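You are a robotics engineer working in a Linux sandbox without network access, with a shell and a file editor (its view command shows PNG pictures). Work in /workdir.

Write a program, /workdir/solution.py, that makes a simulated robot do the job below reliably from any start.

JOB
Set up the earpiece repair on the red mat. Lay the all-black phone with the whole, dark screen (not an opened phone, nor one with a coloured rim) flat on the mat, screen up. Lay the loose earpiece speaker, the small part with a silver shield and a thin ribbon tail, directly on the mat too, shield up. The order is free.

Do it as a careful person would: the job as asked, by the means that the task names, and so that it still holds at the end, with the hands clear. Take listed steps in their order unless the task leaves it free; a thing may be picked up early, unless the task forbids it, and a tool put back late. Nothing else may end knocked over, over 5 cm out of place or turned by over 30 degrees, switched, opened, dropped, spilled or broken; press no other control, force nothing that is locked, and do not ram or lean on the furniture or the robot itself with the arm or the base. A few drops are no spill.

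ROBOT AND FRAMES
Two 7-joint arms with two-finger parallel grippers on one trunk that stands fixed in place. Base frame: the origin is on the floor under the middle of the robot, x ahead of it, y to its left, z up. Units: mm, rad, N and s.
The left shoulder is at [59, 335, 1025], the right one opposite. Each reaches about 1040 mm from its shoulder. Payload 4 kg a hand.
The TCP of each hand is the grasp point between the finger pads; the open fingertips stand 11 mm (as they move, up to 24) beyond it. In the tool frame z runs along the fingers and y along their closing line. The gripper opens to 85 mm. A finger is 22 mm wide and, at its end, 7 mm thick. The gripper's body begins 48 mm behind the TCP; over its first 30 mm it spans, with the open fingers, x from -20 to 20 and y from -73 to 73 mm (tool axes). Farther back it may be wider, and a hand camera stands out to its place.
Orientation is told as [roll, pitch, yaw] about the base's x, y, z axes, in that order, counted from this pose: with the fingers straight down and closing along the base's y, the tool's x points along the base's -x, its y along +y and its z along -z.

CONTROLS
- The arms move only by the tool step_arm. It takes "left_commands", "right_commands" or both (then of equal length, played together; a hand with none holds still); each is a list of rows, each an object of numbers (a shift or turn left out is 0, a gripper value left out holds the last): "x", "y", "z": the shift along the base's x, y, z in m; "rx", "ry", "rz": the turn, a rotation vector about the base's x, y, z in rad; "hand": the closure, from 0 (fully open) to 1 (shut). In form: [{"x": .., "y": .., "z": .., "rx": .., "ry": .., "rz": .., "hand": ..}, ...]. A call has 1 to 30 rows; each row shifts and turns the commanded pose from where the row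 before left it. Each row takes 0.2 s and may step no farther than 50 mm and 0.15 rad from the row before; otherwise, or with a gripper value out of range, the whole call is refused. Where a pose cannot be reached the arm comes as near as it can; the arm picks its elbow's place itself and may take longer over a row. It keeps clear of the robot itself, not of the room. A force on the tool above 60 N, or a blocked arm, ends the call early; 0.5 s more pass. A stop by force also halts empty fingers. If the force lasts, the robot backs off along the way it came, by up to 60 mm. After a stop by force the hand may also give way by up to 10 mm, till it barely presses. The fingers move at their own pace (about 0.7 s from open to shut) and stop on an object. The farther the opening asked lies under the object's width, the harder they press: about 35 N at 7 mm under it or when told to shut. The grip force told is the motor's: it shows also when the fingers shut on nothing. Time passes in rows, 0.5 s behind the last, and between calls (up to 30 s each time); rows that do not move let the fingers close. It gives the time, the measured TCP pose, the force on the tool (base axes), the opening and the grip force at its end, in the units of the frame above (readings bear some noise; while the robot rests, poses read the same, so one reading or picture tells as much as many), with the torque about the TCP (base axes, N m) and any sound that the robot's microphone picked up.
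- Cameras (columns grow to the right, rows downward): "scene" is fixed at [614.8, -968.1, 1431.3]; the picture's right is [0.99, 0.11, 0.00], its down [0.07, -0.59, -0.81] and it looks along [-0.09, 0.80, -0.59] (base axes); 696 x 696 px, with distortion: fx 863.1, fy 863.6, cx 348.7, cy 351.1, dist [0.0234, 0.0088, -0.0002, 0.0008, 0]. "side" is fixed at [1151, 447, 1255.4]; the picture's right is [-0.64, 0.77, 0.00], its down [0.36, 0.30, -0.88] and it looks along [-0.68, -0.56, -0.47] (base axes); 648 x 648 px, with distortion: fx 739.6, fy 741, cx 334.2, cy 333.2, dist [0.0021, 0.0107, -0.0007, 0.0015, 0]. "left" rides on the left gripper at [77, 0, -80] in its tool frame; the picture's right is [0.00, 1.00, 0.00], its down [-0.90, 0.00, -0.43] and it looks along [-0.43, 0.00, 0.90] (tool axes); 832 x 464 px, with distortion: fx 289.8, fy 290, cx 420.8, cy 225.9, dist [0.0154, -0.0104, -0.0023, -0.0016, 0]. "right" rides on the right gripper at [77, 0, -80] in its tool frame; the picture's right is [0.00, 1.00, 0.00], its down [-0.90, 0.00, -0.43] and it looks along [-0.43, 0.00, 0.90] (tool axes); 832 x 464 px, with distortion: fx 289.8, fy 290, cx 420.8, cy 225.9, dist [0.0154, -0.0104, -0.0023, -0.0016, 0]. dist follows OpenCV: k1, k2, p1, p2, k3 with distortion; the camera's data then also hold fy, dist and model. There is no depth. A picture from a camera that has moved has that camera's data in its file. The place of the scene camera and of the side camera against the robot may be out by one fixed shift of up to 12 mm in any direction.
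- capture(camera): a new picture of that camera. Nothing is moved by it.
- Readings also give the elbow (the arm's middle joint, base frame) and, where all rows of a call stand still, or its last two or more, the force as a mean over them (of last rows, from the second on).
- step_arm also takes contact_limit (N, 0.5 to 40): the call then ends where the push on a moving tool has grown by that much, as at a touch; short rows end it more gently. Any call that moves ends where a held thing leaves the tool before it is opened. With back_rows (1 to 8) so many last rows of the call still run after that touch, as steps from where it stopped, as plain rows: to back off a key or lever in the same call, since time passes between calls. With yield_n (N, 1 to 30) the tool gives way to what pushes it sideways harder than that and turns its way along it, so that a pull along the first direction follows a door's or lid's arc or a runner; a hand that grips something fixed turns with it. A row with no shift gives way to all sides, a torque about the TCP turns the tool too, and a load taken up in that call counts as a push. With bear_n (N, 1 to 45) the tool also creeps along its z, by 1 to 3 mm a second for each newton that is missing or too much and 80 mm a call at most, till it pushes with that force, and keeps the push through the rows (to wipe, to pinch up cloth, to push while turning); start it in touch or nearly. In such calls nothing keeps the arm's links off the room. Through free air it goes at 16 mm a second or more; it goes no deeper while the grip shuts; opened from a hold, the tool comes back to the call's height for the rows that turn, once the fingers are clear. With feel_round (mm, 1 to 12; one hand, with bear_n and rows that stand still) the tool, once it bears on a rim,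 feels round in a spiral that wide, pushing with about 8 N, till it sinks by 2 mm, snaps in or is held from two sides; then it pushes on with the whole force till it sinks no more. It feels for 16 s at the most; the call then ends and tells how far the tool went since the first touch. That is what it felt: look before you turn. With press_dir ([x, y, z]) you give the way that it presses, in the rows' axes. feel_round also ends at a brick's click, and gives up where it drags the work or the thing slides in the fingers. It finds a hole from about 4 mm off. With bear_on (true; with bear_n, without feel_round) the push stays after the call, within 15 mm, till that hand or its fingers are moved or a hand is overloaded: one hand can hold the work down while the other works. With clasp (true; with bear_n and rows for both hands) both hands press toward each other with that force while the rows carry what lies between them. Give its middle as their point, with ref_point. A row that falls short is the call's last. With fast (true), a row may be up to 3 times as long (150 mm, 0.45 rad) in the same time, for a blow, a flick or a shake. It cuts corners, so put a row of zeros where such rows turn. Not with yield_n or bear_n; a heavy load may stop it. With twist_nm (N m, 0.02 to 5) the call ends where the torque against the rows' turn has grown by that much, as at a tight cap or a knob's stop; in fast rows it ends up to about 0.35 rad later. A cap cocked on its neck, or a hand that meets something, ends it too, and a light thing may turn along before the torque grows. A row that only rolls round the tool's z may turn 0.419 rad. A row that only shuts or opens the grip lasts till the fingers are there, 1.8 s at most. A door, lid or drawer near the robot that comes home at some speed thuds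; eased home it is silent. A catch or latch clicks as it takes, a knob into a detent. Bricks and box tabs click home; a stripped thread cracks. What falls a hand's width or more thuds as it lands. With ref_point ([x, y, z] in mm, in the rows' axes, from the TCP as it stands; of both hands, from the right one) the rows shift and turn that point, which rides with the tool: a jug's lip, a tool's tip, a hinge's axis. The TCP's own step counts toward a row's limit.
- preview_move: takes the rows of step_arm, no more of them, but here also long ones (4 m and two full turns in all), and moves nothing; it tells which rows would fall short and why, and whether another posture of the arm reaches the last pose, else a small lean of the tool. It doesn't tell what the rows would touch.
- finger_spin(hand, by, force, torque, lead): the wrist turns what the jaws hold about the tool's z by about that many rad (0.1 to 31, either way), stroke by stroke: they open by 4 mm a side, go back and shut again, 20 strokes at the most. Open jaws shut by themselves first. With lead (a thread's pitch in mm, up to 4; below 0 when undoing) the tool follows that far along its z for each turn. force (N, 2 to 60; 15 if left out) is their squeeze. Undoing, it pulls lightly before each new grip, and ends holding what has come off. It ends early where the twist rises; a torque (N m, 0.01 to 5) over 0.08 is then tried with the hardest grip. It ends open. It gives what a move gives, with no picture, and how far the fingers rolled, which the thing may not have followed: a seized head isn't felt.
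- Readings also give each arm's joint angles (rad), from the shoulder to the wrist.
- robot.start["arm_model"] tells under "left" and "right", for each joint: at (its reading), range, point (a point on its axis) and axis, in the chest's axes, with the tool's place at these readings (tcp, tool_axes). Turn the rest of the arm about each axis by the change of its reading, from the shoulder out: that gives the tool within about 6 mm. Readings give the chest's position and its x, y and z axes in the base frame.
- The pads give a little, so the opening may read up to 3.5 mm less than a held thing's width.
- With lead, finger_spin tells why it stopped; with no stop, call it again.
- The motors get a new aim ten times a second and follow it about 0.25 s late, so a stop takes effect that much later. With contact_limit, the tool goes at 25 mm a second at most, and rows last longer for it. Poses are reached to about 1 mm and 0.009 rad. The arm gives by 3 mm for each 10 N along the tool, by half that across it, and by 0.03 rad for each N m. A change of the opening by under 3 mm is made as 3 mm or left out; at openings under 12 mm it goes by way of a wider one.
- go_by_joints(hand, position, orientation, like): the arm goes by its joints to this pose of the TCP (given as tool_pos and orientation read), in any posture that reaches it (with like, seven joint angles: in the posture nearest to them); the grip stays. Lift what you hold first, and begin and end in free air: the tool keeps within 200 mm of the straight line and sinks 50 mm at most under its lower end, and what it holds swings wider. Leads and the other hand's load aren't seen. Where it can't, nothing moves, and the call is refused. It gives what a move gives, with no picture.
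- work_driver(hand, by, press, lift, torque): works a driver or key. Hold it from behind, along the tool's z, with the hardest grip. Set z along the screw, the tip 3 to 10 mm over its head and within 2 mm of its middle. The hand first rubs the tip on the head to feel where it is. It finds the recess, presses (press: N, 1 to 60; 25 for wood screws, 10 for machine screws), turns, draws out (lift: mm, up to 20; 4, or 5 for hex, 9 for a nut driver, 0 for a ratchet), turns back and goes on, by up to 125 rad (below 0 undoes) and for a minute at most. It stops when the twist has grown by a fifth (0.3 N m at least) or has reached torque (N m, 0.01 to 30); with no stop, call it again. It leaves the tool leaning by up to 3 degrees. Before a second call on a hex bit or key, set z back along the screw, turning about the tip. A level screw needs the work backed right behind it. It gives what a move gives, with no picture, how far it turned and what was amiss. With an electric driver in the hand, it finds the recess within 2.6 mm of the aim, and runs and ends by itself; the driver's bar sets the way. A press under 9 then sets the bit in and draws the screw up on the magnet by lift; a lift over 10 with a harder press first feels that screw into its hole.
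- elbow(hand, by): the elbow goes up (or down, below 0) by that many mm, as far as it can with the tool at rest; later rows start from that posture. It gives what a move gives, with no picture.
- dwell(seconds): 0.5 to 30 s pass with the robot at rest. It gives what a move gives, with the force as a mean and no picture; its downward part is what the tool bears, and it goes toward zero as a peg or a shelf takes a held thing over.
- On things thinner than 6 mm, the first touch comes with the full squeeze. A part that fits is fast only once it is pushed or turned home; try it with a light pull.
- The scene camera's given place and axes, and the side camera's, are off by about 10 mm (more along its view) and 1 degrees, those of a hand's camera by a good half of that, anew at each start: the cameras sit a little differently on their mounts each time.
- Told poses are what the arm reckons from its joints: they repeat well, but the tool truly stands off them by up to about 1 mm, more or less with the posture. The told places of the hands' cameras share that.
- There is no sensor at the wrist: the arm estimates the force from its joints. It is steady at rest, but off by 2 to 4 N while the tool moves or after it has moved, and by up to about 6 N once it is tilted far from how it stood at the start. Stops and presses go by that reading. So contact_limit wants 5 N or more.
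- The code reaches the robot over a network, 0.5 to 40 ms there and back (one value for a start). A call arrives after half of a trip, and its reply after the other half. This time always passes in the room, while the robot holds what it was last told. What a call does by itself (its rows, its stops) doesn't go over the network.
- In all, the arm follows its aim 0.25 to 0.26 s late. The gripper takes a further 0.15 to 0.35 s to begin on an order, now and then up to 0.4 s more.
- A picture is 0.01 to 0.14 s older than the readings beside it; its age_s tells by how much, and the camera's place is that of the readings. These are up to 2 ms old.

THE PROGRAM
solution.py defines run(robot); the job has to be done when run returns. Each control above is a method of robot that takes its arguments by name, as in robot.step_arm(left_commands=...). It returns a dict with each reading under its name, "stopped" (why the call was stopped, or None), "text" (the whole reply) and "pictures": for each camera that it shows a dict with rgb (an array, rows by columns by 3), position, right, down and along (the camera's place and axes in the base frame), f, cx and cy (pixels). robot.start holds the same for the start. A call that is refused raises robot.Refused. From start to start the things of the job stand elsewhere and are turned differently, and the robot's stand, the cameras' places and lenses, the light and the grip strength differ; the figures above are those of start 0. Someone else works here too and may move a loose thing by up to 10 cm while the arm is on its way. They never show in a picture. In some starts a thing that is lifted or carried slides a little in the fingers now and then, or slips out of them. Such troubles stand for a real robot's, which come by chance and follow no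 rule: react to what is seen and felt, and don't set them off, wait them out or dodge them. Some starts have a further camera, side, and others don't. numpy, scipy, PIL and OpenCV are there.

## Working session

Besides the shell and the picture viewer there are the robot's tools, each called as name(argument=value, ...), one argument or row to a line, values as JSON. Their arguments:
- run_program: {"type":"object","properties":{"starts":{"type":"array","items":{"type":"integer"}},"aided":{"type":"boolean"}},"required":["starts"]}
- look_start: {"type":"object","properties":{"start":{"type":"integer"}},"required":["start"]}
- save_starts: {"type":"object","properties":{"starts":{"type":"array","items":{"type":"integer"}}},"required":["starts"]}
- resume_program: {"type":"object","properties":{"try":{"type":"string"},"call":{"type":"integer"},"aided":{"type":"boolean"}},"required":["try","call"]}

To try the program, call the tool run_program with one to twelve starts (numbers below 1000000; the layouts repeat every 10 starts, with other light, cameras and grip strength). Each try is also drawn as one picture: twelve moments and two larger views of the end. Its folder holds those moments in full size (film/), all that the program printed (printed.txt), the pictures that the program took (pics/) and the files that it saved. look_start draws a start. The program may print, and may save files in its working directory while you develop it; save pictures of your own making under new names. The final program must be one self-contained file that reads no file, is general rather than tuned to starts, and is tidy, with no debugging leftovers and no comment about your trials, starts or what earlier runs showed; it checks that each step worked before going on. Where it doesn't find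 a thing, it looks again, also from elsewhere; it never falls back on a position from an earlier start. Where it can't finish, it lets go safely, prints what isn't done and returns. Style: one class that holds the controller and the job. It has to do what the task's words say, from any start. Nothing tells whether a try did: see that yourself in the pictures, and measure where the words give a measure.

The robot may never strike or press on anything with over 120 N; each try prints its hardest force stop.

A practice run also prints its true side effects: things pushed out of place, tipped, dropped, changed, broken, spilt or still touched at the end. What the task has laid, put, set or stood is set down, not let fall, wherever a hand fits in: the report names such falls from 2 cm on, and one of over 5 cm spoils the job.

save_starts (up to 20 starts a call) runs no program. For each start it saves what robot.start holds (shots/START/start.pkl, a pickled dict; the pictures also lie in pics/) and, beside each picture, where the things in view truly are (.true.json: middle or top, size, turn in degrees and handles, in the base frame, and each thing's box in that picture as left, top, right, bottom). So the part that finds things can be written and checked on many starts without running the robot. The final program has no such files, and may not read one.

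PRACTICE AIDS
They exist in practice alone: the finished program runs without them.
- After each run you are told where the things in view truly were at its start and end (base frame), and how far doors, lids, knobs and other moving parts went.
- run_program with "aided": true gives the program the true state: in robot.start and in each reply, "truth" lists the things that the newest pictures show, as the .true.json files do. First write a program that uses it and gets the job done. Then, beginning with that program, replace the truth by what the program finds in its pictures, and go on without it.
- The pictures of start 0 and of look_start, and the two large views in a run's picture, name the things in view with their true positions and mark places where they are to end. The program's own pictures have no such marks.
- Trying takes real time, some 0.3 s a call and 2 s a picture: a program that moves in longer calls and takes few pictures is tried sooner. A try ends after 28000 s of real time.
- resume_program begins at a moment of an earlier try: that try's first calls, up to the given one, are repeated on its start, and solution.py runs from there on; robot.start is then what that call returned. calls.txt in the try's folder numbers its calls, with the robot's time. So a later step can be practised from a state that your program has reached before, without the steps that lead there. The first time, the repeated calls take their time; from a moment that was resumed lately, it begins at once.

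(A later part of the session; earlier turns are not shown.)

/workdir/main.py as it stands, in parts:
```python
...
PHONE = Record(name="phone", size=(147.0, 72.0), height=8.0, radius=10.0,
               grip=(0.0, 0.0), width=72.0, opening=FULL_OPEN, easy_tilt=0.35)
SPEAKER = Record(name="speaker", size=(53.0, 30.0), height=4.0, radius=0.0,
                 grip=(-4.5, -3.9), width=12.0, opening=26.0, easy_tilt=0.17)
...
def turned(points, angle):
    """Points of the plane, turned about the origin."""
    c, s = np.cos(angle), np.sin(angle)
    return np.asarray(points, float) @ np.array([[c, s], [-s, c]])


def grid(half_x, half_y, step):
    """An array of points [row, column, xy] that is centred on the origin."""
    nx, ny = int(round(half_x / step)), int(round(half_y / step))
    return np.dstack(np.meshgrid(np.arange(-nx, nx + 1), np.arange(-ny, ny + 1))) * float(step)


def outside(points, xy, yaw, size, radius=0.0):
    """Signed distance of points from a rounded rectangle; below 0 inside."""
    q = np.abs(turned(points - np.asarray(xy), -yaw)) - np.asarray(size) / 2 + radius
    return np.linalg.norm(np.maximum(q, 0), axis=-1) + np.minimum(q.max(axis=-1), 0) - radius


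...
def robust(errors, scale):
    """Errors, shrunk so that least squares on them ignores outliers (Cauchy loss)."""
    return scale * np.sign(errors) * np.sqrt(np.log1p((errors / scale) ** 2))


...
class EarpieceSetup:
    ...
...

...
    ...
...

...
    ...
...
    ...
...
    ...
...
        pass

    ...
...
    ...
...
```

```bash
        plans = [(cost - (hand == in_use), hand, plan)
                 for hand in HANDS for cost, plan in self.plans_for(hand, kind)]
        if not plans:
            raise Setback(f"the {kind.name} is out of reach")
        return min(plans, key=lambda entry: entry[0])[1:]

    def plans_for(self, hand, kind):
        thing = self.seen[kind.name]
        spots = self.free_spots(kind)
        for heading in wrap(thing.yaw + np.array([0, np.pi])):
            for tilt in np.radians(np.arange(0, 33, 4)):
                grips = self.grips(kind, heading, tilt)
                uneven = kind.width * np.abs(np.sin(grips[:, 5])) / kind.height
                costs = (self.strain(hand, grips) + (tilt / kind.easy_tilt) ** 2
                         + (uneven / 0.25) ** 2 + (grips[:, 5] / 0.1) ** 2)
                level = np.where(uneven < 0.5, costs, np.inf)
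                if np.isfinite(level.min()):
                    grip = grips[np.argmin(level)]
                    cost, place = self.best_place(hand, thing, grip, spots)
                    if np.isfinite(cost):
                        yield level.min() + cost, Record(grip=grip, place=place)
                elif np.isfinite(costs.min()):
                    hook = np.where(np.abs(grips[:, 5]) > 0.2, costs, np.inf)
                    if np.isfinite(hook.min()):
                        yield 1000 + hook.min(), Record(grip=grips[np.argmin(hook)], place=None)

    def grips(self, kind, heading, tilt):
        """Grip poses, one for each lean, whose fingertips meet the thing's sides at its grip point."""
        thing = self.seen[kind.name]
        leans = np.radians(np.arange(-30, 30.1, 0.5))
        poses = np.zeros((len(leans), 6))
        poses[:, 3], poses[:, 4], poses[:, 5] = heading, tilt, leans
        in_touch = min(FINGER_WIDTH, (kind.height - TIP_CLEARANCE) / max(np.tan(tilt), 1e-3))
        toward_low_corner = min((FINGER_WIDTH - in_touch) / 2 + in_touch * tilt / 2, FINGER_WIDTH / 2 - 3)
        pad = [-toward_low_corner, 0, np.interp(kind.width, *TIP_REACH) - kind.height / 3]
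        poses[:, :2] = thing.xy + turned(kind.grip, thing.yaw) - (tool_axes(poses) @ pad)[:, :2]
        poses[:, 2] = thing.z + tip_depth(poses, kind.width) + TIP_CLEARANCE
        return poses

    def free_spots(self, kind):
        """For each way of lying square to the mat: the middles where the thing fits, and their costs."""
        thing = self.seen[kind.name]
        fingers = kind.grip + grid(FINGER_WIDTH / 2, kind.opening / 2 + FINGER_THICKNESS, 5).reshape(-1, 2)
        footprint = self.footprint(kind)
        middles = self.mat.xy + turned(grid(90, 60, 7.5).reshape(-1, 2), self.mat.yaw)
        spots = []
        for yaw in self.mat.yaw + np.arange(4) * np.pi / 2:
            margin = self.mat_margin(middles[:, None] + turned(footprint, yaw))
            gap = self.gap_to_other(kind, middles[:, None] + turned(np.r_[footprint, fingers], yaw))
            cost = ((np.maximum(40 - margin, 0) / 15) ** 2 + (np.maximum(35 - gap, 0) / 12) ** 2
                    + np.linalg.norm(middles - thing.xy, axis=1) / 40)
            fits = (margin > 12) & (gap > 5)
            spots.append((yaw, middles[fits], cost[fits]))
        return spots

    def best_place(self, hand, thing, grip, spots):
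        best = (np.inf, None)
        for yaw, middles, costs in spots:
            if len(middles):
                turn = wrap(yaw - thing.yaw)
                poses = np.tile(grip + [0, 0, self.mat.z + MAT.height - thing.z, turn, 0, 0], (len(middles), 1))
                poses[:, :2] = middles + turned(grip[:2] - thing.xy, turn)
                total = costs + self.strain(hand, poses) + 0.3 * turn ** 2
                if total.min() < best[0]:
                    best = (total.min(), poses[np.argmin(total)])
        return best

    @staticmethod
    def footprint(kind):
        along, across = (np.linspace(-side / 2, side / 2, int(side / 15) + 2) for side in kind.size)
        return np.dstack(np.meshgrid(along, across)).reshape(-1, 2)

    def mat_margin(self, points):
        return -outside(points, self.mat.xy, self.mat.yaw, self.mat.size).max(axis=-1)

    def gap_to_other(self, kind, points):
        other_kind = SPEAKER if kind is PHONE else PHONE
        other = self.seen.get(other_kind.name)
        if other is None:
            return np.full(points.shape[:-2], np.inf)
        return outside(points, other.xy, other.yaw, other_kind.size).min(axis=-1)

    # ----------------------------------------------------------------- arms

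    def measure_arm(self, hand):
        model = self.state["arm_model"][hand]
        shoulder, elbow, wrist = np.array(model["point"])[[1, 3, 5]]
        return Record(shoulder=shoulder + self.state["chest position"],
                      reach=np.linalg.norm(elbow - shoulder) + np.linalg.norm(wrist - elbow),
                      tool=np.linalg.norm(model["tcp"] - wrist))

    def wrist(self, hand, pose):
        """The wrist's place, from the shoulder."""
        arm = self.arms[hand]
        return pose[..., :3] - arm.tool * tool_axes(pose)[..., 2] - arm.shoulder

    def bearing(self, hand, xy):
        offset = xy - self.arms[hand].shoulder[:2]
        return np.arctan2(offset[..., 1], offset[..., 0])

    def strain(self, hand, poses):
        """The cost of working at these poses: it grows toward the ends of the reach and of the wrist's roll."""
        slack = self.arms[hand].reach - np.linalg.norm(self.wrist(hand, raised(poses, CARRY_HEIGHT)), axis=-1)
        roll = np.abs(poses[:, 3] - self.bearing(hand, poses[:, :2]))
        cost = (np.maximum(30 - slack, 0) / 10) ** 2 + (roll / 1.6) ** 4
        return np.where((slack > MIN_SLACK) & (roll < 2.3), cost, np.inf)

    def pulled_in(self, hand, pose, slack=MIN_SLACK):
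        """The pose, drawn level toward the shoulder as far as it is out of reach."""
        wrist = self.wrist(hand, pose)
        limit = np.sqrt(max((self.arms[hand].reach - slack) ** 2 - wrist[2] ** 2, 0))
        excess = max(1 - limit / np.linalg.norm(wrist[:2]), 0)
        return pose - np.r_[excess * wrist[:2], 0, 0, 0, 0]

    def pose(self, hand):
        axes = Rotation.from_euler("xyz", self.state[hand + "_orientation"]).as_matrix() * [-1, -1, 1]
        heading, lean, tilt = Rotation.from_matrix(axes).as_euler("ZXY")
        return np.r_[self.state[hand + "_tool_pos"], heading, -tilt, lean]

    def rest_pose(self, hand):
        return np.array([500, HANDS[hand] * 400, self.mat.z + 220, 0, 0.1, 0])

    def unwind(self, hand):
        """Go by the joints to the rest pose, elbow up and with the wrist's roll in mid-range."""
        pose = self.rest_pose(hand)
        orientation = Rotation.from_matrix(tool_axes(pose) * [-1, 1, -1]).as_euler("xyz")
        self.state = self.robot.go_by_joints(hand=hand, position=pose[:3].tolist(), orientation=orientation.tolist(),
                                             like=[0, 0.4, 0, 1.8, 0, 0.8, 0])
        if np.linalg.norm(self.pose(hand)[:3] - pose[:3]) > 20:
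            raise Setback(f"the {hand} hand did not get to its rest pose")

    def withdraw(self):
        if self.out is not None:
            self.travel(self.out, self.rest_pose(self.out))
            self.out = None

    def travel(self, hand, goal, opening=FULL_OPEN):
        """Move an empty hand through free air, high enough over the bench on all but short ways."""
        if self.out != hand:
            self.withdraw()
            self.out = hand
        start = self.pose(hand)
        if np.linalg.norm(goal[:2] - start[:2]) > 40 or np.abs(goal[3:] - start[3:]).max() > 0.25:
            for pose in (start, goal):
                if pose[2] < self.mat.z + 85:
                    self.move(hand, self.pulled_in(hand, np.r_[pose[:2], self.mat.z + 100, pose[3:]]))
        self.move(hand, goal, opening=opening)

    def move(self, hand, goal, step=35.0, opening=None, contact=None):
        """Go straight to a pose, by step mm a row. With contact (N), return whether it ended at a touch."""
        start = self.pose(hand)
        way = goal - start
        count = int(max(np.linalg.norm(way[:3]) / step, np.abs(way[3:]).sum() / min(0.12, step / 120))) + 1
        poses = np.array([start] + [self.pulled_in(hand, start + way * k / count, 2) for k in range(1, count + 1)])
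        axes = Rotation.from_matrix(tool_axes(poses))
        steps = np.c_[np.diff(poses[:, :3], axis=0) / 1000, (axes[1:] * axes[:-1].inv()).as_rotvec()]
        rows = [dict(zip(("x", "y", "z", "rx", "ry", "rz"), row)) for row in steps.tolist()]
        if opening is not None:
            rows[0]["hand"] = 1 - opening / FULL_OPEN
        limit = {} if contact is None else {"contact_limit": contact}
        for first in range(0, count, 30):
            self.state = self.robot.step_arm(**{hand + "_commands": rows[first:first + 30]}, **limit)
            if self.state["stopped"]:
                if contact is None:
                    raise Setback(self.state["stopped"])
                return True
        if contact is None and np.linalg.norm(self.pose(hand)[:3] - poses[-1, :3]) > 10:
            raise Setback(f"the {hand} hand fell short of its goal")
        return False

    def touch_down(self, hand, lowest):
        """Sink slowly toward a pose; return whether something was touched on the way."""
        return self.move(hand, lowest, step=1.3, contact=TOUCH_FORCE)

    def set_jaws(self, hand, opening):
        self.state = self.robot.step_arm(**{hand + "_commands": [{"hand": 1 - opening / FULL_OPEN}, {}, {}]})

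    # -------------------------------------------------------------- cameras

    def view_from(self, camera, picture):
        rgb = cv2.GaussianBlur(picture["rgb"].astype(np.float32), (0, 0), 0.6)
        red, green, blue = cv2.split(rgb)
        total = red + green + blue
        view = Record(camera=camera, position=np.array(picture["position"], float),
                      axes=np.c_[picture["right"], picture["down"], picture["along"]],
                      focal=np.array([picture["f"], picture.get("fy", picture["f"])]),
                      centre=np.array([picture["cx"], picture["cy"]]),
                      dist=np.array(picture.get("dist", np.zeros(5)), float),
                      rgb=rgb, grey=total / 3, warmth=(red - blue) / (total + 60), tool=None)
        if camera in HANDS:
            view.tool, view.opening = self.pose(camera), self.state[camera + "_width"]
        return view

    def look(self, camera):
        self.state = self.robot.dwell(seconds=0.5)
        return self.view_from(camera, self.robot.capture(camera=camera)["pictures"][camera])

    def look_at(self, hand, xy, distance, heading=0.0, tilt=0.44, lean=0.0):
        """Take a picture with this spot of the bench a little above its middle, clear of the fingers."""
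        pose = np.array([0, 0, 0, heading, tilt, lean])
        sight = np.array([77, 0, -80]) + distance * np.array([-0.29, 0, 0.96])
        pose[:3] = np.r_[xy, self.mat.z] - tool_axes(pose) @ sight
        self.travel(hand, self.pulled_in(hand, pose, 20))
        return self.look(hand)

    def eye(self, view, mount=None):
        """The camera's place and axes, corrected by its calibration."""
        if mount is None:
            mount = self.mounts.get(view.camera, np.zeros(6))
        return view.position + view.axes @ mount[:3], view.axes @ Rotation.from_rotvec(mount[3:]).as_matrix()

    def on_plane(self, view, rays, z, mount=None):
        """Where rays, given in the camera's axes, meet the level z."""
        origin, axes = self.eye(view, mount)
        rays = rays @ axes.T
        return origin[:2] + rays[:, :2] * (z - origin[2]) / rays[:, 2:]

    def pixels(self, view, xy, z):
        """The pixels that show an array of points on the level z; -1 behind or far beside the camera."""
        origin, axes = self.eye(view)
        local = (xy - origin[:2]) @ axes[:2] + (z - origin[2]) * axes[2]
        x, y = np.moveaxis(local[..., :2] / np.maximum(local[..., 2:], 1), -1, 0)
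        k1, k2, p1, p2, k3 = view.dist
        r2 = x * x + y * y
        radial = 1 + r2 * (k1 + r2 * (k2 + r2 * k3))
        bent = np.stack([x * radial + 2 * p1 * x * y + p2 * (r2 + 2 * x * x),
                         y * radial + 2 * p2 * x * y + p1 * (r2 + 2 * y * y)], axis=-1)
        return np.where(r2[..., None] < 3.5, bent * view.focal + view.centre, -1).astype(np.float32)

    def sample(self, view, xy, z):
        """Grey level and warmth of colour at an array of points on the level z."""
        pixels = self.pixels(view, xy, z)
        return [cv2.remap(image, pixels, None, cv2.INTER_LINEAR, borderMode=cv2.BORDER_REPLICATE)
                for image in (view.grey, view.warmth)]

    def visible(self, view, xy, z):
        """Which points on the level z are in the picture and not behind the camera's own gripper."""
        pixels = self.pixels(view, xy, z)
        shown = ((pixels >= 0) & (pixels <= np.array(view.grey.shape[::-1]) - 1)).all(axis=-1)
        if view.tool is not None:
            axes = tool_axes(view.tool)
            lens = (self.eye(view)[0] - view.tool[:3]) @ axes
            rays = (xy - view.tool[:2]) @ axes[:2] + (z - view.tool[2]) * axes[2] - lens
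            for face in (-FINGER_WIDTH / 2, FINGER_WIDTH / 2):
                share = (face - lens[0]) / np.minimum(rays[..., 0], -1e-6)
                across, along = np.abs(lens[1] + share * rays[..., 1]), lens[2] + share * rays[..., 2]
                finger = (along < np.interp(view.opening, *TIP_REACH) + 2) & (across > view.opening / 2 - 2)
                shown &= ~((share < 1) & (finger | (along < -40)))
        return shown

    @staticmethod
    def outline_rays(view, field, where):
        """Rays, in the camera's axes, to the points where a picture-sized field crosses zero."""
        points = []
        for values, mask, order in ((field, where, [0, 1]), (field.T, where.T, [1, 0])):
            before, after = values[:, :-1], values[:, 1:]
            crossing = (before * after < 0) & mask[:, :-1]
            rows, columns = np.nonzero(crossing)
            points.append(np.c_[columns + before[crossing] / (before[crossing] - after[crossing]), rows][:, order])
        points = np.concatenate(points)
        if len(points) < 50:
            return None
        points = (points[::len(points) // 600 + 1] - view.centre) / view.focal
        rays = cv2.undistortPoints(points[:, None], np.eye(3), view.dist)[:, 0]
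        return np.c_[rays, np.ones(len(rays))]

    # ------------------------------------------------------------------ mat

    def mat_outline(self, view):
        """Rays to the rim of the largest red patch, or None."""
        red, green, blue = cv2.split(view.rgb)
        redness = red - 2 * green + blue
        mask = (redness > 0.48 * view.grey) & (blue < 1.3 * green + 5) & (red > 1.5 * blue) & (red > 40)
        mask = cv2.morphologyEx(mask.astype(np.uint8), cv2.MORPH_OPEN, np.ones((5, 5)))
        contours = cv2.findContours(mask, cv2.RETR_EXTERNAL, cv2.CHAIN_APPROX_SIMPLE)[0]
        patch = max(contours, key=cv2.contourArea, default=None)
        if patch is None or cv2.contourArea(patch) < 1500:
            return None
        inside = cv2.drawContours(np.zeros_like(mask), [patch], -1, 1, cv2.FILLED)
        rim = cv2.drawContours(np.zeros_like(mask), [patch], -1, 1, 5)
        return self.outline_rays(view, redness - np.median(redness[inside > 0]) / 2, rim > 0)

    def box_mat(self, view, rays, z):
        """The smallest rectangle round the mat's rim, if that lay on the level z."""
        xy, size, degrees = cv2.minAreaRect(self.on_plane(view, rays, z).astype(np.float32))
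        return Record(xy=np.array(xy), z=z - MAT.height, size=np.sort(size)[::-1],
                      yaw=np.radians(degrees + 90 * (size[0] < size[1])))

    def fit_mat(self, outlines, guess, spread, scales, mount_spread=1e-3):
        """Fit the mat, and one camera's mount, to (view, rays) pairs.

        spread says how far the mat's x, y, z, yaw and sides may be from the guess.
        Returns the mat, the mount and the worst view's median error.
        """
        mount = self.mounts.get(outlines[0][0].camera, np.zeros(6)) if mount_spread > 1 else np.zeros(6)
        start = np.r_[guess.xy, guess.z, guess.yaw, guess.size, mount]
        spread = np.r_[spread, np.full(3, mount_spread), np.full(3, mount_spread / 400)]

        def errors(x):
            return [outside(self.on_plane(view, rays, x[2] + MAT.height, x[6:] if mount_spread > 1 else None),
                            x[:2], x[3], x[4:6]) for view, rays in outlines]

        def residuals(change, scale):
            weighted = [robust(e, scale) * 6 / np.sqrt(len(e)) for e in errors(start + change * spread)]
            return np.concatenate(weighted + [change])

        change = np.zeros(12)
        for scale in scales:
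            change = least_squares(residuals, change, args=(scale,), max_nfev=30).x
        x = start + change * spread
        return Record(xy=x[:2], z=x[2], yaw=x[3], size=x[4:6]), x[6:], max(np.median(np.abs(e)) for e in errors(x))

    def find_mat(self):
        """Place the mat roughly, by its size in the view that shows it best."""
        pictures = self.state["pictures"]
        for _ in range(3):
            guesses = []
            for camera, picture in pictures.items():
                view = self.view_from(camera, picture)
                rays = self.mat_outline(view)
                if rays is not None:
                    depth = 500 * np.sqrt(np.prod(MAT.size) / np.prod(self.box_mat(view, rays, view.position[2] - 500).size))
                    guess = self.box_mat(view, rays, view.position[2] - depth)
                    if np.abs(guess.size / MAT.size - 1).max() < 0.08:
                        guesses.append(guess)
            if guesses:
                self.mat = max(guesses, key=lambda guess: guess.z)  # a partly hidden mat seems farther off
                return
            for hand, side in HANDS.items():
                self.state = self.robot.step_arm(**{hand + "_commands": [{"z": 0.025, "ry": -0.07}] * 3})
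            pictures = {camera: self.robot.capture(camera=camera)["pictures"][camera] for camera in pictures}
        raise Setback("no camera shows the red mat")

    def calibrate(self, hand):
        """Measure how the hand's camera sits on its mount, and the mat with it, from five sides."""
        for _ in range(3):
            outlines = []
            bearing = self.bearing(hand, self.mat.xy)
            for distance, turn, tilt, lean in ((310, 0, 0.44, 0), (250, -0.9, 0.55, 0), (240, -1.1, 0.2, 0.35),
                                               (240, 1.1, 0.2, -0.35), (250, 0.9, 0.55, 0)):
                view = self.look_at(hand, self.mat.xy, distance, bearing + turn, tilt, lean)
                rays = self.mat_outline(view)
                if rays is not None:
                    outlines.append((view, rays))
            if len(outlines) < 4:
                continue
            guess = self.box_mat(*outlines[0], self.mat.z + MAT.height)
            self.mat, self.mounts[hand], error = self.fit_mat(outlines, guess, [50, 50, 50, 0.3, 50, 50], (8, 2, 0.6), 4)
            if error < 0.8:
                return
        raise Setback(f"the {hand} hand's camera could not be calibrated on the mat")

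    def track_mat(self, view):
        """Bring the mat's place up to date from one calibrated view."""
        rays = self.mat_outline(view)
        if rays is None:
            raise Setback("the mat is not where it was")
        guess = self.box_mat(view, rays, self.mat.z + MAT.height)
        guess.size = self.mat.size
        mat, _, error = self.fit_mat([(view, rays)], guess, [50, 50, 0.01, 0.3, 0.01, 0.01], (8, 2))
        if error < 2:
            self.mat.xy, self.mat.yaw = mat.xy, mat.yaw

    # --------------------------------------------------------------- things

    def search(self, kind, overview):
        """Find a thing in the overview, else from other sides and farther along the bench."""
        last = self.seen.pop(kind.name, None)
        spots = [] if last is None else [(last.xy, 220, 0.0), (last.xy, 220, 0.7), (last.xy, 220, -0.7)]
        spots += [(self.mat.xy + [ahead, aside], 260, turn)
                  for ahead, turn in ((0, 0.0), (70, 0.5)) for aside in (220, -220, 0, 420, -420)]
        thing = self.locate(kind, overview, self.mat.xy, 420)
        for xy, distance, turn in spots:
            if thing is not None:
                break
            hand = "left" if xy[1] > 0 else "right"
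            thing = self.locate(kind, self.look_at(hand, xy, distance, self.bearing(hand, xy) + turn), xy, 280)
        if thing is not None:
            self.seen[kind.name] = thing

    def locate(self, kind, view, around, radius):
        """The thing's place within radius of a spot, if the view shows it; else None."""
        find = self.find_phone if kind is PHONE else self.find_speaker
        return find(view, around, radius)

    def best_matches(self, view, around, radius, z, step, yaws, score):
        """The best few (xy, yaw) for a pattern on the level z.

        score(grey, warmth, shown, yaw) rates every point of a top view with step mm a pixel.
        """
        points = around + grid(radius, radius, step)
        shown = self.visible(view, points, z)
        if not shown.any():
            return []
        rows, columns = np.nonzero(shown)
        crop = np.s_[rows.min():rows.max() + 1, columns.min():columns.max() + 1]
        points, shown = points[crop], shown[crop].astype(np.float32)
        grey, warmth = self.sample(view, points, z)
        scores = np.array([score(grey, warmth, shown, yaw) for yaw in yaws])
        best, matches = scores.max(axis=0), []
        for _ in range(4):
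            peak = np.unravel_index(np.argmax(best), best.shape)
            if best[peak] <= 0:
                break
            matches.append((points[peak], yaws[np.argmax(scores[:, peak[0], peak[1]])]))
            best[np.linalg.norm(points - points[peak], axis=-1) < 15 * step] = 0
        return matches

    @staticmethod
    def mean_under(image, shown, mask):
        """For each place of a mask, the mean of the shown image under it, and the share that is shown."""
        kernel = (mask / mask.sum()).astype(np.float32)
        share = cv2.filter2D(shown, -1, kernel, borderType=cv2.BORDER_CONSTANT)
        return cv2.filter2D(image * shown, -1, kernel, borderType=cv2.BORDER_CONSTANT) / np.maximum(share, 0.05), share

    def find_phone(self, view, around, radius):
        """A colourless slab of the phone's size on the warm-coloured bench or mat, with a plain, dark face."""
        window = grid(96, 96, 2)

        def score(grey, warmth, shown, yaw):
            distance = outside(window, (0, 0), yaw, PHONE.size, PHONE.radius)
            warm = np.clip(warmth, 0, 0.12) / 0.12
            face, share = self.mean_under(warm, shown, distance < -2)
            ring, _ = self.mean_under(warm, shown, (distance > 3) & (distance < 11))
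            return (ring - face) * (share > 0.6) * (face < 0.4)

        z = self.mat.z + PHONE.height / 2
        for xy, yaw in self.best_matches(view, around, radius + 95, z, 2, np.radians(np.arange(0, 180, 6)), score):
            phone = self.fit_phone(view, xy, yaw)
            if phone is not None and np.linalg.norm(phone.xy - around) < 1.5 * radius:
                return phone
        return None

    def fit_phone(self, view, xy, yaw):
        """Fit the phone's silhouette near a guess, and accept it only if shape and face are right."""
        local = grid(90, 52, 1)
        distance = outside(local, (0, 0), 0, PHONE.size, PHONE.radius)
        points, top = xy + turned(local, yaw), self.mat.z + PHONE.height
        shown = self.visible(view, points, top)
        grey, warmth = self.sample(view, points, top)
        face, ring = shown & (distance < -4), shown & (distance > 6)
        if face.sum() < 3000 or ring.sum() < 500:
            return None
        band = np.zeros(view.grey.shape, np.uint8)
        columns, rows = np.round(self.pixels(view, points[shown & (np.abs(distance) < 10)], top)).astype(int).T
        band[rows, columns] = 1
        level = np.median(warmth[face]) + min(np.percentile(warmth[ring], 60) - np.median(warmth[face]), 0.2) * 0.6
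        rays = self.outline_rays(view, view.warmth - level, cv2.dilate(band, np.ones((5, 5))) > 0)
        if rays is None:
            return None
        edges = [self.on_plane(view, rays, z) for z in (self.mat.z + 1, top)]

        def errors(x):
            return np.min([outside(edge, x[:2], x[2], x[3:], PHONE.radius) for edge in edges], axis=0)

        x = np.r_[xy, yaw, PHONE.size]
        for scale in (4, 1):
            x = least_squares(lambda x: np.r_[robust(errors(x), scale), x[3:] - PHONE.size], x,
                              x_scale=[1, 1, 0.015, 1, 1], max_nfev=30).x
        on_rim = edges[1][np.abs(errors(x)) < 1.5] - x[:2]
        sectors = len(np.unique(np.floor(np.arctan2(on_rim[:, 1], on_rim[:, 0]) / np.pi * 18)))
        dark = grey < 0.45 * np.percentile(grey[ring], 75)
        detail = np.abs(cv2.GaussianBlur(grey, (0, 0), 1) - cv2.GaussianBlur(grey, (0, 0), 3))
        plain = np.mean((dark & (detail < 6))[face])
        phone = Record(xy=x[:2], yaw=x[2], z=self.mat.z, size=x[3:], sectors=sectors, plain=plain)
        self.note(view, phone)
        return phone if np.abs(x[3:] - PHONE.size).max() < 5 and sectors >= 20 and plain > 0.45 else None

    def note(self, view, thing):
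        pass

    @staticmethod
    def draw_speaker(half_x, half_y, step, yaw=0.0):
        """The speaker's grey levels and its cover (0 to 1) on a grid, softened as in a picture."""
        rows, columns = grid(half_x, half_y, step).shape[:2]
        canvas = np.zeros((rows * 5, columns * 5, 2), np.float32)
        for level, outline in SPEAKER_PARTS:
            corners = turned(outline, yaw) * 5 / step + (np.array([columns, rows]) * 5 - 1) / 2
            cv2.fillPoly(canvas, [np.round(corners * 16).astype(np.int32)], (level, 1), shift=4)
        light, cover = cv2.split(cv2.GaussianBlur(canvas, (0, 0), 3 / step)[2::5, 2::5])
        return light / np.maximum(cover, 1e-3), cover

    def find_speaker(self, view, around, radius):
        """The speaker's pattern of shield, housing and tail, which shows only with the shield up."""
        def score(grey, warmth, shown, yaw):
            light, cover = self.draw_speaker(32, 32, 1, yaw)
            body = cover > 0.7
            pattern = np.where(body, light - light[body].mean(), 0)
            mean, share = self.mean_under(grey, shown, body)
            spread = np.sqrt(np.maximum(self.mean_under(grey * grey, shown, body)[0] - mean ** 2, 0) + 200)
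            match = cv2.filter2D(grey, -1, pattern / np.linalg.norm(pattern) / np.sqrt(body.sum())) / spread
            colour = self.mean_under(np.clip(warmth, 0.04, 0.16), shown, body)[0]
            return (match - 3 * (colour - 0.04)) * (share > 0.8)

        z = self.mat.z + SPEAKER.height
        matches = self.best_matches(view, around, radius + 35, z, 1, np.radians(np.arange(0, 360, 10)), score)
        fits = [self.fit_speaker(view, xy, yaw) for xy, yaw in matches]
        best = max(fits, key=lambda fit: fit.score, default=None)
        return best if best is not None and best.score > 0.72 else None

    def fit_speaker(self, view, xy, yaw):
        local = grid(31, 20, 0.5)
        light, cover = self.draw_speaker(31, 20, 0.5)
        top = self.mat.z + SPEAKER.height
        shown = self.visible(view, xy + turned(local, yaw), top)
        body = shown & (cover > 0.8)
        near = shown & (cv2.dilate(cover, np.ones((13, 13))) > 0.5)

        def likeness(x):
            grey, warmth = self.sample(view, x[:2] + turned(local, x[2] / 20), top)
            return correlation(grey[body], light[body]), correlation(warmth[near], -cover[near])

        start = np.r_[xy, yaw * 20]
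        x = minimize(lambda x: -sum(likeness(x)), start, method="Nelder-Mead",
                     options={"initial_simplex": np.r_[[start], start + np.eye(3)], "xatol": 0.1, "fatol": 0.01}).x
        pattern, shape = likeness(x)
        speaker = Record(xy=x[:2], yaw=x[2] / 20, z=self.mat.z, pattern=pattern, shape=shape,
                         score=max((pattern + shape) / 2, pattern - 0.15))
        self.note(view, speaker)
        return speaker


def run(robot):
    EarpieceSetup(robot).run()
EOF
cat > tail.py <<'EOF'


# ---- development only
import pickle, time, functools
np.set_printoptions(precision=2, suppress=True, linewidth=200)
def _fmt(r):
    if r is None: return 'None'
    return ' '.join(f'{k}={np.round(np.degrees(wrap(v)) if k=="yaw" else v,2)}' for k,v in vars(r).items())
class Dev(EarpieceSetup):
    log=[]
    def __init__(s,robot):
        super().__init__(robot); s.log=[]; s.truth={}
    def view_from(s,camera,picture):
        v=super().view_from(camera,picture); v.n=len(s.log)
        s.log.append(dict(camera=camera,picture=picture,state={k:x for k,x in s.state.items() if k not in('pictures','text')},calls=[]))
        return v
    def locate(s,kind,view,around,radius):
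        t=time.process_time(); r=super().locate(kind,view,around,radius)
        s.log[view.n]['calls'].append(dict(kind=kind.name,around=np.array(around),radius=radius,mat=Record(**vars(s.mat)),mounts=dict(s.mounts),result=None if r is None else Record(**vars(r))))
        print(f'  [{s.state["clock"]}] locate {kind.name} v{view.n} r={radius}: {_fmt(r)} cpu {time.process_time()-t:.1f}'); return r
    def find_mat(s):
        super().find_mat(); print('  rough mat',_fmt(s.mat))
    def calibrate(s,h):
        super().calibrate(h); print('  cal',h,s.mounts[h][:3],np.degrees(s.mounts[h][3:]),_fmt(s.mat))
    def pr(s,tag,h):
        p=s.pose(h); print(f'  [{s.state["clock"]}] {tag} {h}',p[:3],np.degrees(p[3:]),'tipz %.1f'%(p[2]-tip_depth(p,s.state[h+'_width'])),'w',s.state[h+'_width'],'g',s.state[h+'_grasp_force'],'F',s.state[h+'_wrist_force'],'q4 %.2f q7 %.2f'%(s.state[h+'_joint angles'][3],s.state[h+'_joint angles'][6]),(s.state['stopped'] or '')[:90],s.state.get('sound',''))
    def touch_down(s,h,p):
        r=super().touch_down(h,p); s.pr('touch',h); return r
    def set_jaws(s,h,o):
        super().set_jaws(h,o); s.pr('jaws',h)
    def check_hold(s,h):
        s.pr('hold',h); super().check_hold(h)
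    def line_up(s,kind):
        h,p=super().line_up(kind); print('  plan',h,p.grip[:3],np.degrees(p.grip[3:]),None if p.place is None else (p.place[:3],np.degrees(p.place[3:]))); return h,p
def run(robot):
    d=Dev(robot)
    try: d.run()
    finally:
        for e in d.log: e['picture']=dict(e['picture'],rgb=cv2.imencode('.png',e['picture']['rgb'])[1])
        pickle.dump(d.log,open('log.pkl','wb'))
EOF
cat > offline.py <<'EOF'
import pickle, numpy as np, cv2, importlib.util, sys
from types import SimpleNamespace as Record
import main as M
np.set_printoptions(precision=2, suppress=True, linewidth=200)
def fmt(r):
    if r is None: return 'None'
    return ' '.join(f'{k}={np.round(np.degrees(M.wrap(v)) if k=="yaw" else v,2)}' for k,v in vars(r).items())
def job(start=0):
    return M.EarpieceSetup(Record(start=pickle.load(open(f'shots/{start}/start.pkl','rb'))))
EOF
cat > t1.py <<'EOF'
from offline import *
import time
for i in range(20):
    j=job(i); j.find_mat(); print(i,fmt(j.mat))
j=job(3)
log=pickle.load(open('runs/002_start3/log1.pkl','rb'))
from scipy.spatial.transform import Rotation as Rot
def mk(h,r):
    p=r['pictures'][h]; A=np.c_[p['right'],p['down'],p['along']]
    T=A@np.array([[0,1,0],[-.903,0,-.43],[-.43,0,.903]])
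    j.state=dict(j.state); j.state[h+'_tool_pos']=p['position']-T@[77,0,-80]; j.state[h+'_orientation']=Rot.from_matrix(T*[-1,1,-1]).as_euler('xyz')
    return j.view_from(h,p)
j.find_mat()
V=[mk(h,r) for h,r in log]
for h in('left','right'):
    vs=[v for v in V if v.camera==h][1:5]; o=[(v,j.mat_outline(v)) for v in vs]
    t=time.time(); j.mat,j.mounts[h],e=j.fit_mat(o,j.box_mat(*o[0],j.mat.z+2),[50,50,50,.3,50,50],(8,2,.6),4); print(fmt(j.mat),j.mounts[h],e,time.time()-t)
j.note=lambda v,t:print('      ',fmt(t))
for i,v in enumerate(V):
    if i in(0,1,2,3,7,8,12,14):
      for k in(M.PHONE,M.SPEAKER):
        t=time.time(); r=j.locate(k,v,j.mat.xy,420); print(i,k.name,fmt(r),round(time.time()-t,2))
        if r: j.seen[k.name]=r
for k in(M.PHONE,M.SPEAKER):
    t=time.time();h,p=j.plan(k); print(h,p.grip[:3],np.degrees(p.grip[3:]),p.place[:3],np.degrees(p.place[3:]),time.time()-t)
EOF
python3 t1.py
```

```text
0 xy=[743.93   9.31] z=752.18 size=[247.68 195.04] yaw=87.72
1 xy=[692.36  10.06] z=756.38 size=[248.29 194.55] yaw=88.02
2 xy=[797.05  14.43] z=753.94 size=[252.23 191.51] yaw=87.8
3 xy=[784.49  22.82] z=751.12 size=[254.26 189.98] yaw=87.03
4 xy=[747.08  19.77] z=752.7 size=[247.04 195.54] yaw=87.83
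5 xy=[699.12  16.49] z=754.12 size=[247.94 194.83] yaw=87.58
6 xy=[817.    14.13] z=741.62 size=[247.73 194.99] yaw=88.1
7 xy=[798.9   23.03] z=765.59 size=[251.19 192.31] yaw=88.41
8 xy=[698.26   9.07] z=748.02 size=[247.39 195.26] yaw=87.99
9 xy=[740.75 -39.93] z=760.06 size=[248.11 194.69] yaw=87.7
10 xy=[744.96  15.75] z=753.33 size=[248.08 194.72] yaw=87.03
11 xy=[702.1   17.43] z=746.92 size=[248.47 194.42] yaw=88.01
12 xy=[806.81  -4.58] z=749.19 size=[247.88 194.88] yaw=88.53
13 xy=[791.48  16.39] z=753.88 size=[251.13 192.35] yaw=87.89
14 xy=[743.17   4.01] z=752.83 size=[247.26 195.36] yaw=87.35
15 xy=[696.62  14.3 ] z=753.63 size=[248.53 194.37] yaw=87.95
16 xy=[787.87   5.28] z=742.69 size=[247.41 195.24] yaw=88.5
17 xy=[805.9   18.93] z=746.91 size=[247.31 195.32] yaw=87.69
18 xy=[687.13  11.79] z=754.29 size=[250.38 192.93] yaw=87.78
19 xy=[749.16 -42.01] z=754.22 size=[250.14 193.12] yaw=87.97
xy=[797.99  13.93] z=748.29 yaw=87.74 size=[247.23 192.5 ] [-0.32  4.9   0.62 -0.   -0.    0.  ] 0.18774326685019105 0.1046149730682373
xy=[799.7   14.22] z=749.32 yaw=88.14 size=[250.18 194.99] [ 1.02  5.52  2.73 -0.01 -0.01 -0.  ] 0.14715658471714477 0.09995388984680176
       xy=[ 787.31 -208.84] yaw=90.03 z=749.32 size=[147.   67.7] sectors=12 plain=0.7
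       xy=[ 782.26 -209.24] yaw=89.48 z=749.32 size=[147.    76.57] sectors=10 plain=0.7
       xy=[ 826.97 -172.19] yaw=179.44 z=749.32 size=[147.    71.94] sectors=10 plain=0.58
       xy=[826.43 321.74] yaw=-0.49 z=749.32 size=[147.    74.31] sectors=17 plain=0.91
0 phone None 0.67
       xy=[787.33 241.43] yaw=-19.52 z=749.32 pattern=0.95 shape=0.88 score=0.92
       xy=[763.51 322.19] yaw=-100.04 z=749.32 pattern=0.7 shape=0.16 score=0.55
       xy=[820.89 438.02] yaw=-13.57 z=749.32 pattern=0.66 shape=-0.07 score=0.51
       xy=[606.96  -5.79] yaw=57.68 z=749.32 pattern=0.72 shape=0.22 score=0.57
0 speaker xy=[787.33 241.43] yaw=-19.52 z=749.32 pattern=0.95 shape=0.88 score=0.92 4.1
       xy=[ 791.62 -208.95] yaw=90.19 z=749.32 size=[145.88  69.53] sectors=36 plain=0.94
1 phone xy=[ 791.62 -208.95] yaw=90.19 z=749.32 size=[145.88  69.53] sectors=36 plain=0.94 0.55
       xy=[ 827.47 -410.71] yaw=-141.66 z=749.32 pattern=0.6 shape=0.53 score=0.56
       xy=[ 841.09 -389.66] yaw=-149.93 z=749.32 pattern=0.66 shape=0.3 score=0.51
       xy=[ 624.12 -303.87] yaw=35.53 z=749.32 pattern=0.72 shape=0.33 score=0.57
       xy=[ 708.56 -303.12] yaw=-90.8 z=749.32 pattern=0.69 shape=0.25 score=0.54
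1 speaker None 4.12
       xy=[ 787.82 -208.45] yaw=89.87 z=749.32 size=[141.26  69.03] sectors=36 plain=0.93
       xy=[ 787.78 -195.48] yaw=90.08 z=749.32 size=[148.35  69.75] sectors=29 plain=0.8
2 phone xy=[ 787.78 -195.48] yaw=90.08 z=749.32 size=[148.35  69.75] sectors=29 plain=0.8 0.68
       xy=[788.58 239.31] yaw=-20.96 z=749.32 pattern=0.97 shape=0.89 score=0.93
       xy=[972.27 325.63] yaw=-111.4 z=749.32 pattern=0.59 shape=-0.03 score=0.44
       xy=[ 964.24 -108.77] yaw=-117.27 z=749.32 pattern=0.63 shape=-0.02 score=0.48
       xy=[863.95 233.95] yaw=171.65 z=749.32 pattern=0.83 shape=0.3 score=0.68
2 speaker xy=[788.58 239.31] yaw=-20.96 z=749.32 pattern=0.97 shape=0.89 score=0.93 4.52
       xy=[1018.08   46.72] yaw=1.75 z=749.32 size=[150.55  72.07] sectors=26 plain=0.16
       xy=[ 788.87 -212.23] yaw=90.73 z=749.32 size=[147.    70.79] sectors=13 plain=0.65
       xy=[1066.03   47.64] yaw=1.06 z=749.32 size=[147.    72.42] sectors=18 plain=0.01
       xy=[664.   107.71] yaw=89.98 z=749.32 size=[151.69  72.18] sectors=15 plain=0.0
3 phone None 0.83
       xy=[1034.31  169.51] yaw=-2.18 z=749.32 pattern=0.81 shape=0.32 score=0.66
       xy=[983.42 168.62] yaw=-1.8 z=749.32 pattern=0.71 shape=0.24 score=0.56
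       xy=[961.99 -43.34] yaw=-172.3 z=749.32 pattern=0.6 shape=0.22 score=0.45
       xy=[874.49 157.35] yaw=-83.98 z=749.32 pattern=0.78 shape=0.41 score=0.63
3 speaker None 5.82
       xy=[824.44 320.72] yaw=-0.72 z=749.32 size=[147.  72.] sectors=13 plain=0.93
       xy=[831.31 321.08] yaw=-0.6 z=749.32 size=[147.  72.] sectors=14 plain=0.93
       xy=[781.28 322.12] yaw=178.82 z=749.32 size=[151.86  72.  ] sectors=13 plain=0.75
       xy=[788.42 358.94] yaw=88.37 z=749.32 size=[147.  72.] sectors=5 plain=0.98
7 phone None 0.44
       xy=[787.33 241.1 ] yaw=-19.08 z=749.32 pattern=0.97 shape=0.92 score=0.94
       xy=[861.33 233.1 ] yaw=172.18 z=749.32 pattern=0.82 shape=0.41 score=0.67
       xy=[871.65 156.17] yaw=-95.49 z=749.32 pattern=0.85 shape=0.39 score=0.7
       xy=[866.11 204.27] yaw=-108.44 z=749.32 pattern=0.68 shape=0.27 score=0.53
7 speaker xy=[787.33 241.1 ] yaw=-19.08 z=749.32 pattern=0.97 shape=0.92 score=0.94 1.36
       xy=[ 792.   -211.79] yaw=90.37 z=749.32 size=[143.83  70.33] sectors=36 plain=0.93
8 phone xy=[ 792.   -211.79] yaw=90.37 z=749.32 size=[143.83  70.33] sectors=36 plain=0.93 0.65
       xy=[788.89 243.26] yaw=-20.82 z=749.32 pattern=0.96 shape=0.89 score=0.93
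       xy=[875.8  161.18] yaw=-92.74 z=749.32 pattern=0.8 shape=0.4 score=0.65
       xy=[865.32 238.24] yaw=173.17 z=749.32 pattern=0.83 shape=0.29 score=0.68
       xy=[ 898.54 -179.11] yaw=-102.53 z=749.32 pattern=0.8 shape=0.37 score=0.65
8 speaker xy=[788.89 243.26] yaw=-20.82 z=749.32 pattern=0.96 shape=0.89 score=0.93 4.75
       xy=[ 790.94 -210.82] yaw=90.25 z=749.32 size=[147.6   71.89] sectors=36 plain=0.42
       xy=[ 791.15 -210.94] yaw=90.3 z=749.32 size=[147.    73.19] sectors=28 plain=0.35
       xy=[ 791.03 -210.81] yaw=90.1 z=749.32 size=[147.    72.58] sectors=28 plain=0.22
       xy=[ 627.37 -393.85] yaw=0.3 z=749.32 size=[147.    74.07] sectors=6 plain=0.0
12 phone None 0.82
       xy=[1107.96 -192.34] yaw=-122.09 z=749.32 pattern=0.71 shape=0.24 score=0.56
       xy=[ 623.43 -377.47] yaw=-112.63 z=749.32 pattern=0.64 shape=0.2 score=0.49
       xy=[1099.2  -181.04] yaw=-88.93 z=749.32 pattern=0.8 shape=0.09 score=0.65
       xy=[ 972.9  -179.79] yaw=-15.83 z=749.32 pattern=0.81 shape=0.18 score=0.66
12 speaker None 3.9
       xy=[ 792. -211.] yaw=89.87 z=749.32 size=[149.51  73.2 ] sectors=23 plain=0.83
14 phone xy=[ 792. -211.] yaw=89.87 z=749.32 size=[149.51  73.2 ] sectors=23 plain=0.83 0.33
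       xy=[ 980.95 -134.11] yaw=62.34 z=749.32 pattern=0.61 shape=0.06 score=0.46
       xy=[ 975.54 -179.52] yaw=-12.77 z=749.32 pattern=0.83 shape=0.4 score=0.68
       xy=[ 822.07 -188.99] yaw=47.08 z=749.32 pattern=0.75 shape=0.14 score=0.6
       xy=[ 976.88 -155.85] yaw=58.74 z=749.32 pattern=0.72 shape=0.16 score=0.57
14 speaker None 1.61
right [ 791.4  -211.27  770.1 ] [89.87 20.   -2.5 ] [797.51 -45.15 772.1 ] [-1.86 20.   -2.5 ] 0.11609721183776855
left [781.74 241.8  775.41] [-20.82   8.     0.  ] [758.37  86.7  777.41] [-1.86  8.    0.  ] 0.07688236236572266
```

```bash
cd /workdir; python3 - <<'EOF'
s=open('main.py').read()
a=s.index("    @staticmethod\n    def mean_under"); b=s.index("    def note(self")
s=s[:a]+'''    @staticmethod
    def mean_under(image, mask):
        """For each place of a mask, the mean of the image under it."""
        return cv2.filter2D(image, -1, (mask / mask.sum()).astype(np.float32), borderType=cv2.BORDER_CONSTANT)

    def find_phone(self, view, around, radius):
        """A colourless slab of the phone's size on the warm-coloured bench or mat, with a plain, dark face."""
        window = grid(96, 96, 2)

        def score(grey, warmth, shown, yaw):
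            distance = outside(window, (0, 0), yaw, PHONE.size, PHONE.radius)
            warm = (np.clip(warmth, 0, 0.12) / 0.12 - 0.5) * shown
            return self.mean_under(warm, (distance > 2) & (distance < 10)) - self.mean_under(warm, distance < -2)

        z = self.mat.z + PHONE.height / 2
        matches = self.best_matches(view, around, radius + 95, z, 2, np.radians(np.arange(0, 180, 6)), score)
        return [self.fit_phone(view, xy, yaw) for xy, yaw in matches]

    def fit_phone(self, view, xy, yaw):
        """Fit the phone's silhouette near a guess; None unless shape and face are right."""
        local = grid(90, 52, 1)
        distance = outside(local, (0, 0), 0, PHONE.size, PHONE.radius)
        points, top = xy + turned(local, yaw), self.mat.z + PHONE.height
        shown = self.visible(view, points, top)
        grey, warmth = self.sample(view, points, top)
        face, ring = shown & (distance < -4), shown & (distance > 6)
        if face.sum() < 4000 or ring.sum() < 500:
            return None
        band = np.zeros(view.grey.shape, np.uint8)
        columns, rows = np.round(self.pixels(view, points[shown & (np.abs(distance) < 10)], top)).astype(int).T
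        band[rows, columns] = 1
        colour = warmth * (3 * grey + 60)
        level = (np.median(colour[face]) + min(np.percentile(colour[ring], 60), 100)) / 2
        rays = self.outline_rays(view, view.rgb[..., 0] - view.rgb[..., 2] - level, cv2.dilate(band, np.ones((5, 5))) > 0)
        if rays is None:
            return None
        edges = np.array([self.on_plane(view, rays, z) for z in (self.mat.z + 2, top)])

        def residuals(x, scale):
            errors = outside(edges, x[:2], x[2], x[3:], PHONE.radius).min(axis=0)
            return np.r_[robust(errors, scale), x[3:] - PHONE.size]

        x = np.r_[xy, yaw, PHONE.size]
        for scale in (6, 2, 1):
            x = least_squares(residuals, x, args=(scale,), x_scale=[1, 1, 0.015, 1, 1], max_nfev=30).x
        rim = local[np.abs(outside(local, (0, 0), 0, x[3:], PHONE.radius)) < 0.51]
        rim = rim[self.visible(view, x[:2] + turned(rim, x[2]), top)]
        traced = cKDTree(edges.reshape(-1, 2)).query(x[:2] + turned(rim, x[2]))[0] < 2
        end_traced = max(np.sum(traced & (side * rim[:, 0] > x[3] / 2 - 5)) for side in (-1, 1))
        detail = np.abs(cv2.GaussianBlur(grey, (0, 0), 1) - cv2.GaussianBlur(grey, (0, 0), 2))
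        dark, plain = np.mean(grey[face] < 0.55 * np.percentile(grey[ring], 75)), np.mean(detail[face] < 5)
        phone = Record(xy=x[:2], yaw=x[2], z=self.mat.z, score=traced.mean(), size=x[3:], end=end_traced, dark=dark, plain=plain)
        self.note(view, phone)
        right = np.abs(x[3:] - PHONE.size).max() < 5 and end_traced > 30 and dark > 0.3 and plain > 0.6
        return phone if right and phone.score > 0.6 else None

'''+s[b:]
a=s.index("        def score(grey, warmth, shown, yaw):\n            light"); b=s.index("    def fit_speaker")
s=s[:a]+'''        def score(grey, warmth, shown, yaw):
            light, cover = self.draw_speaker(32, 32, 1.25, yaw)
            body = cover > 0.7
            pattern = np.where(body, light - light[body].mean(), 0)
            spread = np.sqrt(np.maximum(self.mean_under(grey * grey, body) - self.mean_under(grey, body) ** 2, 0) + 200)
            match = cv2.filter2D(grey, -1, pattern / np.linalg.norm(pattern) / np.sqrt(body.sum())) / spread
            warm = np.clip(warmth, 0.02, 0.14) / 0.12
            halo = (cv2.dilate(cover, np.ones((9, 9))) > 0.5) & (cover < 0.2)
            contrast = cv2.filter2D(warm, -1, (halo / halo.sum() - body / body.sum()).astype(np.float32))
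            return (match + contrast / 2) * shown

        z = self.mat.z + SPEAKER.height
        matches = self.best_matches(view, around, radius + 35, z, 1.25, np.radians(np.arange(0, 360, 12)), score)
        return [self.fit_speaker(view, xy, yaw) for xy, yaw in matches]

'''+s[b:]
s=s.replace('''        self.note(view, speaker)
        return speaker
''','''        self.note(view, speaker)
        return speaker if speaker.score > 0.78 else None
''')
s=s.replace('''        near = shown & (cv2.dilate(cover, np.ones((13, 13))) > 0.5)
''','''        near = shown & (cv2.dilate(cover, np.ones((13, 13))) > 0.5)
        if body.sum() < 0.7 * np.sum(cover > 0.8):
            return None
''')
s=s.replace('''        return find(view, around, radius)
''','''        fits = [fit for fit in find(view, around, radius) if fit and np.linalg.norm(fit.xy - around) < 1.5 * radius]
        return max(fits, key=lambda fit: fit.score, default=None)
''')
s=s.replace("from scipy.spatial.transform","from scipy.spatial import cKDTree\nfrom scipy.spatial.transform")
open('main.py','w').write(s)
EOF
python3 t1.py | tail -n +23 | grep -v 'score=0.[0-5]'; cat main.py tail.py > solution.py
```

```text
0 phone None 0.42
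       xy=[787.28 241.42] yaw=-19.73 z=749.32 pattern=0.95 shape=0.88 score=0.92
0 speaker xy=[787.28 241.42] yaw=-19.73 z=749.32 pattern=0.95 shape=0.88 score=0.92 1.5
       xy=[ 790.23 -208.96] yaw=90.01 z=749.32 score=1.0 size=[147.49  73.96] end=75 dark=1.0 plain=0.96
1 phone xy=[ 790.23 -208.96] yaw=90.01 z=749.32 score=1.0 size=[147.49  73.96] end=75 dark=1.0 plain=0.96 0.38
1 speaker None 1.56
       xy=[ 787.79 -207.52] yaw=89.92 z=749.32 score=1.0 size=[145.    70.97] end=120 dark=0.99 plain=0.96
       xy=[ 787.79 -191.42] yaw=89.97 z=749.32 score=0.65 size=[149.62  71.76] end=20 dark=0.86 plain=0.95
       xy=[ 787.74 -237.19] yaw=89.77 z=749.32 score=0.67 size=[150.22  71.  ] end=11 dark=0.78 plain=0.92
2 phone xy=[ 787.79 -207.52] yaw=89.92 z=749.32 score=1.0 size=[145.    70.97] end=120 dark=0.99 plain=0.96 0.49
       xy=[788.55 239.36] yaw=-20.92 z=749.32 pattern=0.97 shape=0.89 score=0.93
       xy=[863.86 233.92] yaw=171.76 z=749.32 pattern=0.83 shape=0.3 score=0.68
       xy=[873.31 158.24] yaw=-92.99 z=749.32 pattern=0.78 shape=0.4 score=0.63
2 speaker xy=[788.55 239.36] yaw=-20.92 z=749.32 pattern=0.97 shape=0.89 score=0.93 1.65
       xy=[1016.57   46.52] yaw=2.13 z=749.32 score=0.74 size=[150.19  72.64] end=68 dark=0.5 plain=0.52
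       xy=[1119.78  149.23] yaw=-0.29 z=749.32 score=0.61 size=[147.    77.62] end=103 dark=0.02 plain=0.84
3 phone None 0.54
       xy=[1024.43  245.29] yaw=83.76 z=749.32 pattern=0.84 shape=0.3 score=0.69
       xy=[874.67 157.18] yaw=-82.04 z=749.32 pattern=0.8 shape=0.4 score=0.65
       xy=[906.82 -25.86] yaw=163.98 z=749.32 pattern=0.78 shape=0.38 score=0.63
3 speaker None 2.13
7 phone None 0.35
       xy=[787.32 241.05] yaw=-19.04 z=749.32 pattern=0.97 shape=0.92 score=0.94
       xy=[861.37 233.16] yaw=171.98 z=749.32 pattern=0.82 shape=0.42 score=0.67
7 speaker xy=[787.32 241.05] yaw=-19.04 z=749.32 pattern=0.97 shape=0.92 score=0.94 0.6
       xy=[ 791.9  -210.78] yaw=90.44 z=749.32 score=1.0 size=[147.53  72.21] end=73 dark=1.0 plain=0.97
       xy=[ 791.7  -191.08] yaw=90.53 z=749.32 score=0.62 size=[150.39  73.34] end=17 dark=0.86 plain=0.96
       xy=[ 934.14 -111.53] yaw=82.04 z=749.32 score=0.76 size=[149.13  73.71] end=71 dark=0.06 plain=0.69
8 phone xy=[ 791.9  -210.78] yaw=90.44 z=749.32 score=1.0 size=[147.53  72.21] end=73 dark=1.0 plain=0.97 0.48
       xy=[788.95 243.3 ] yaw=-20.58 z=749.32 pattern=0.96 shape=0.89 score=0.93
       xy=[875.78 161.14] yaw=-92.77 z=749.32 pattern=0.8 shape=0.39 score=0.65
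       xy=[865.34 238.26] yaw=173.12 z=749.32 pattern=0.83 shape=0.29 score=0.68
8 speaker xy=[788.95 243.3 ] yaw=-20.58 z=749.32 pattern=0.96 shape=0.89 score=0.93 1.65
       xy=[ 790.71 -210.52] yaw=90.32 z=749.32 score=1.0 size=[148.2   73.21] end=75 dark=0.54 plain=0.91
       xy=[ 964.13 -146.47] yaw=-6.24 z=749.32 score=0.66 size=[146.98  80.74] end=131 dark=0.28 plain=0.53
12 phone xy=[ 790.71 -210.52] yaw=90.32 z=749.32 score=1.0 size=[148.2   73.21] end=75 dark=0.54 plain=0.91 0.44
       xy=[ 896.87 -176.43] yaw=-104.6 z=749.32 pattern=0.81 shape=0.32 score=0.66
       xy=[ 972.92 -179.76] yaw=-15.6 z=749.32 pattern=0.81 shape=0.18 score=0.66
12 speaker None 1.49
       xy=[ 791.77 -211.17] yaw=89.83 z=749.32 score=0.62 size=[150.45  73.86] end=73 dark=0.88 plain=0.93
14 phone xy=[ 791.77 -211.17] yaw=89.83 z=749.32 score=0.62 size=[150.45  73.86] end=73 dark=0.88 plain=0.93 0.36
       xy=[ 975.5  -179.52] yaw=-12.78 z=749.32 pattern=0.83 shape=0.41 score=0.68
       xy=[ 822.11 -189.  ] yaw=47.21 z=749.32 pattern=0.75 shape=0.14 score=0.6
14 speaker None 0.7
right [ 791.18 -211.44  770.1 ] [89.83 20.   -2.5 ] [797.51 -45.15 772.1 ] [-1.86 20.   -2.5 ] 0.10070919990539551
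left [781.81 241.81 775.41] [-20.58   8.     0.  ] [758.37  86.7  777.41] [-1.86  8.    0.  ] 0.0743260383605957
```

```bash
cd /workdir; sed -i 's/dark > 0.3 and plain > 0.6/dark > 0.3 and plain > 0.72/' main.py; cat main.py tail.py > solution.py
```

```text
(no output)
```

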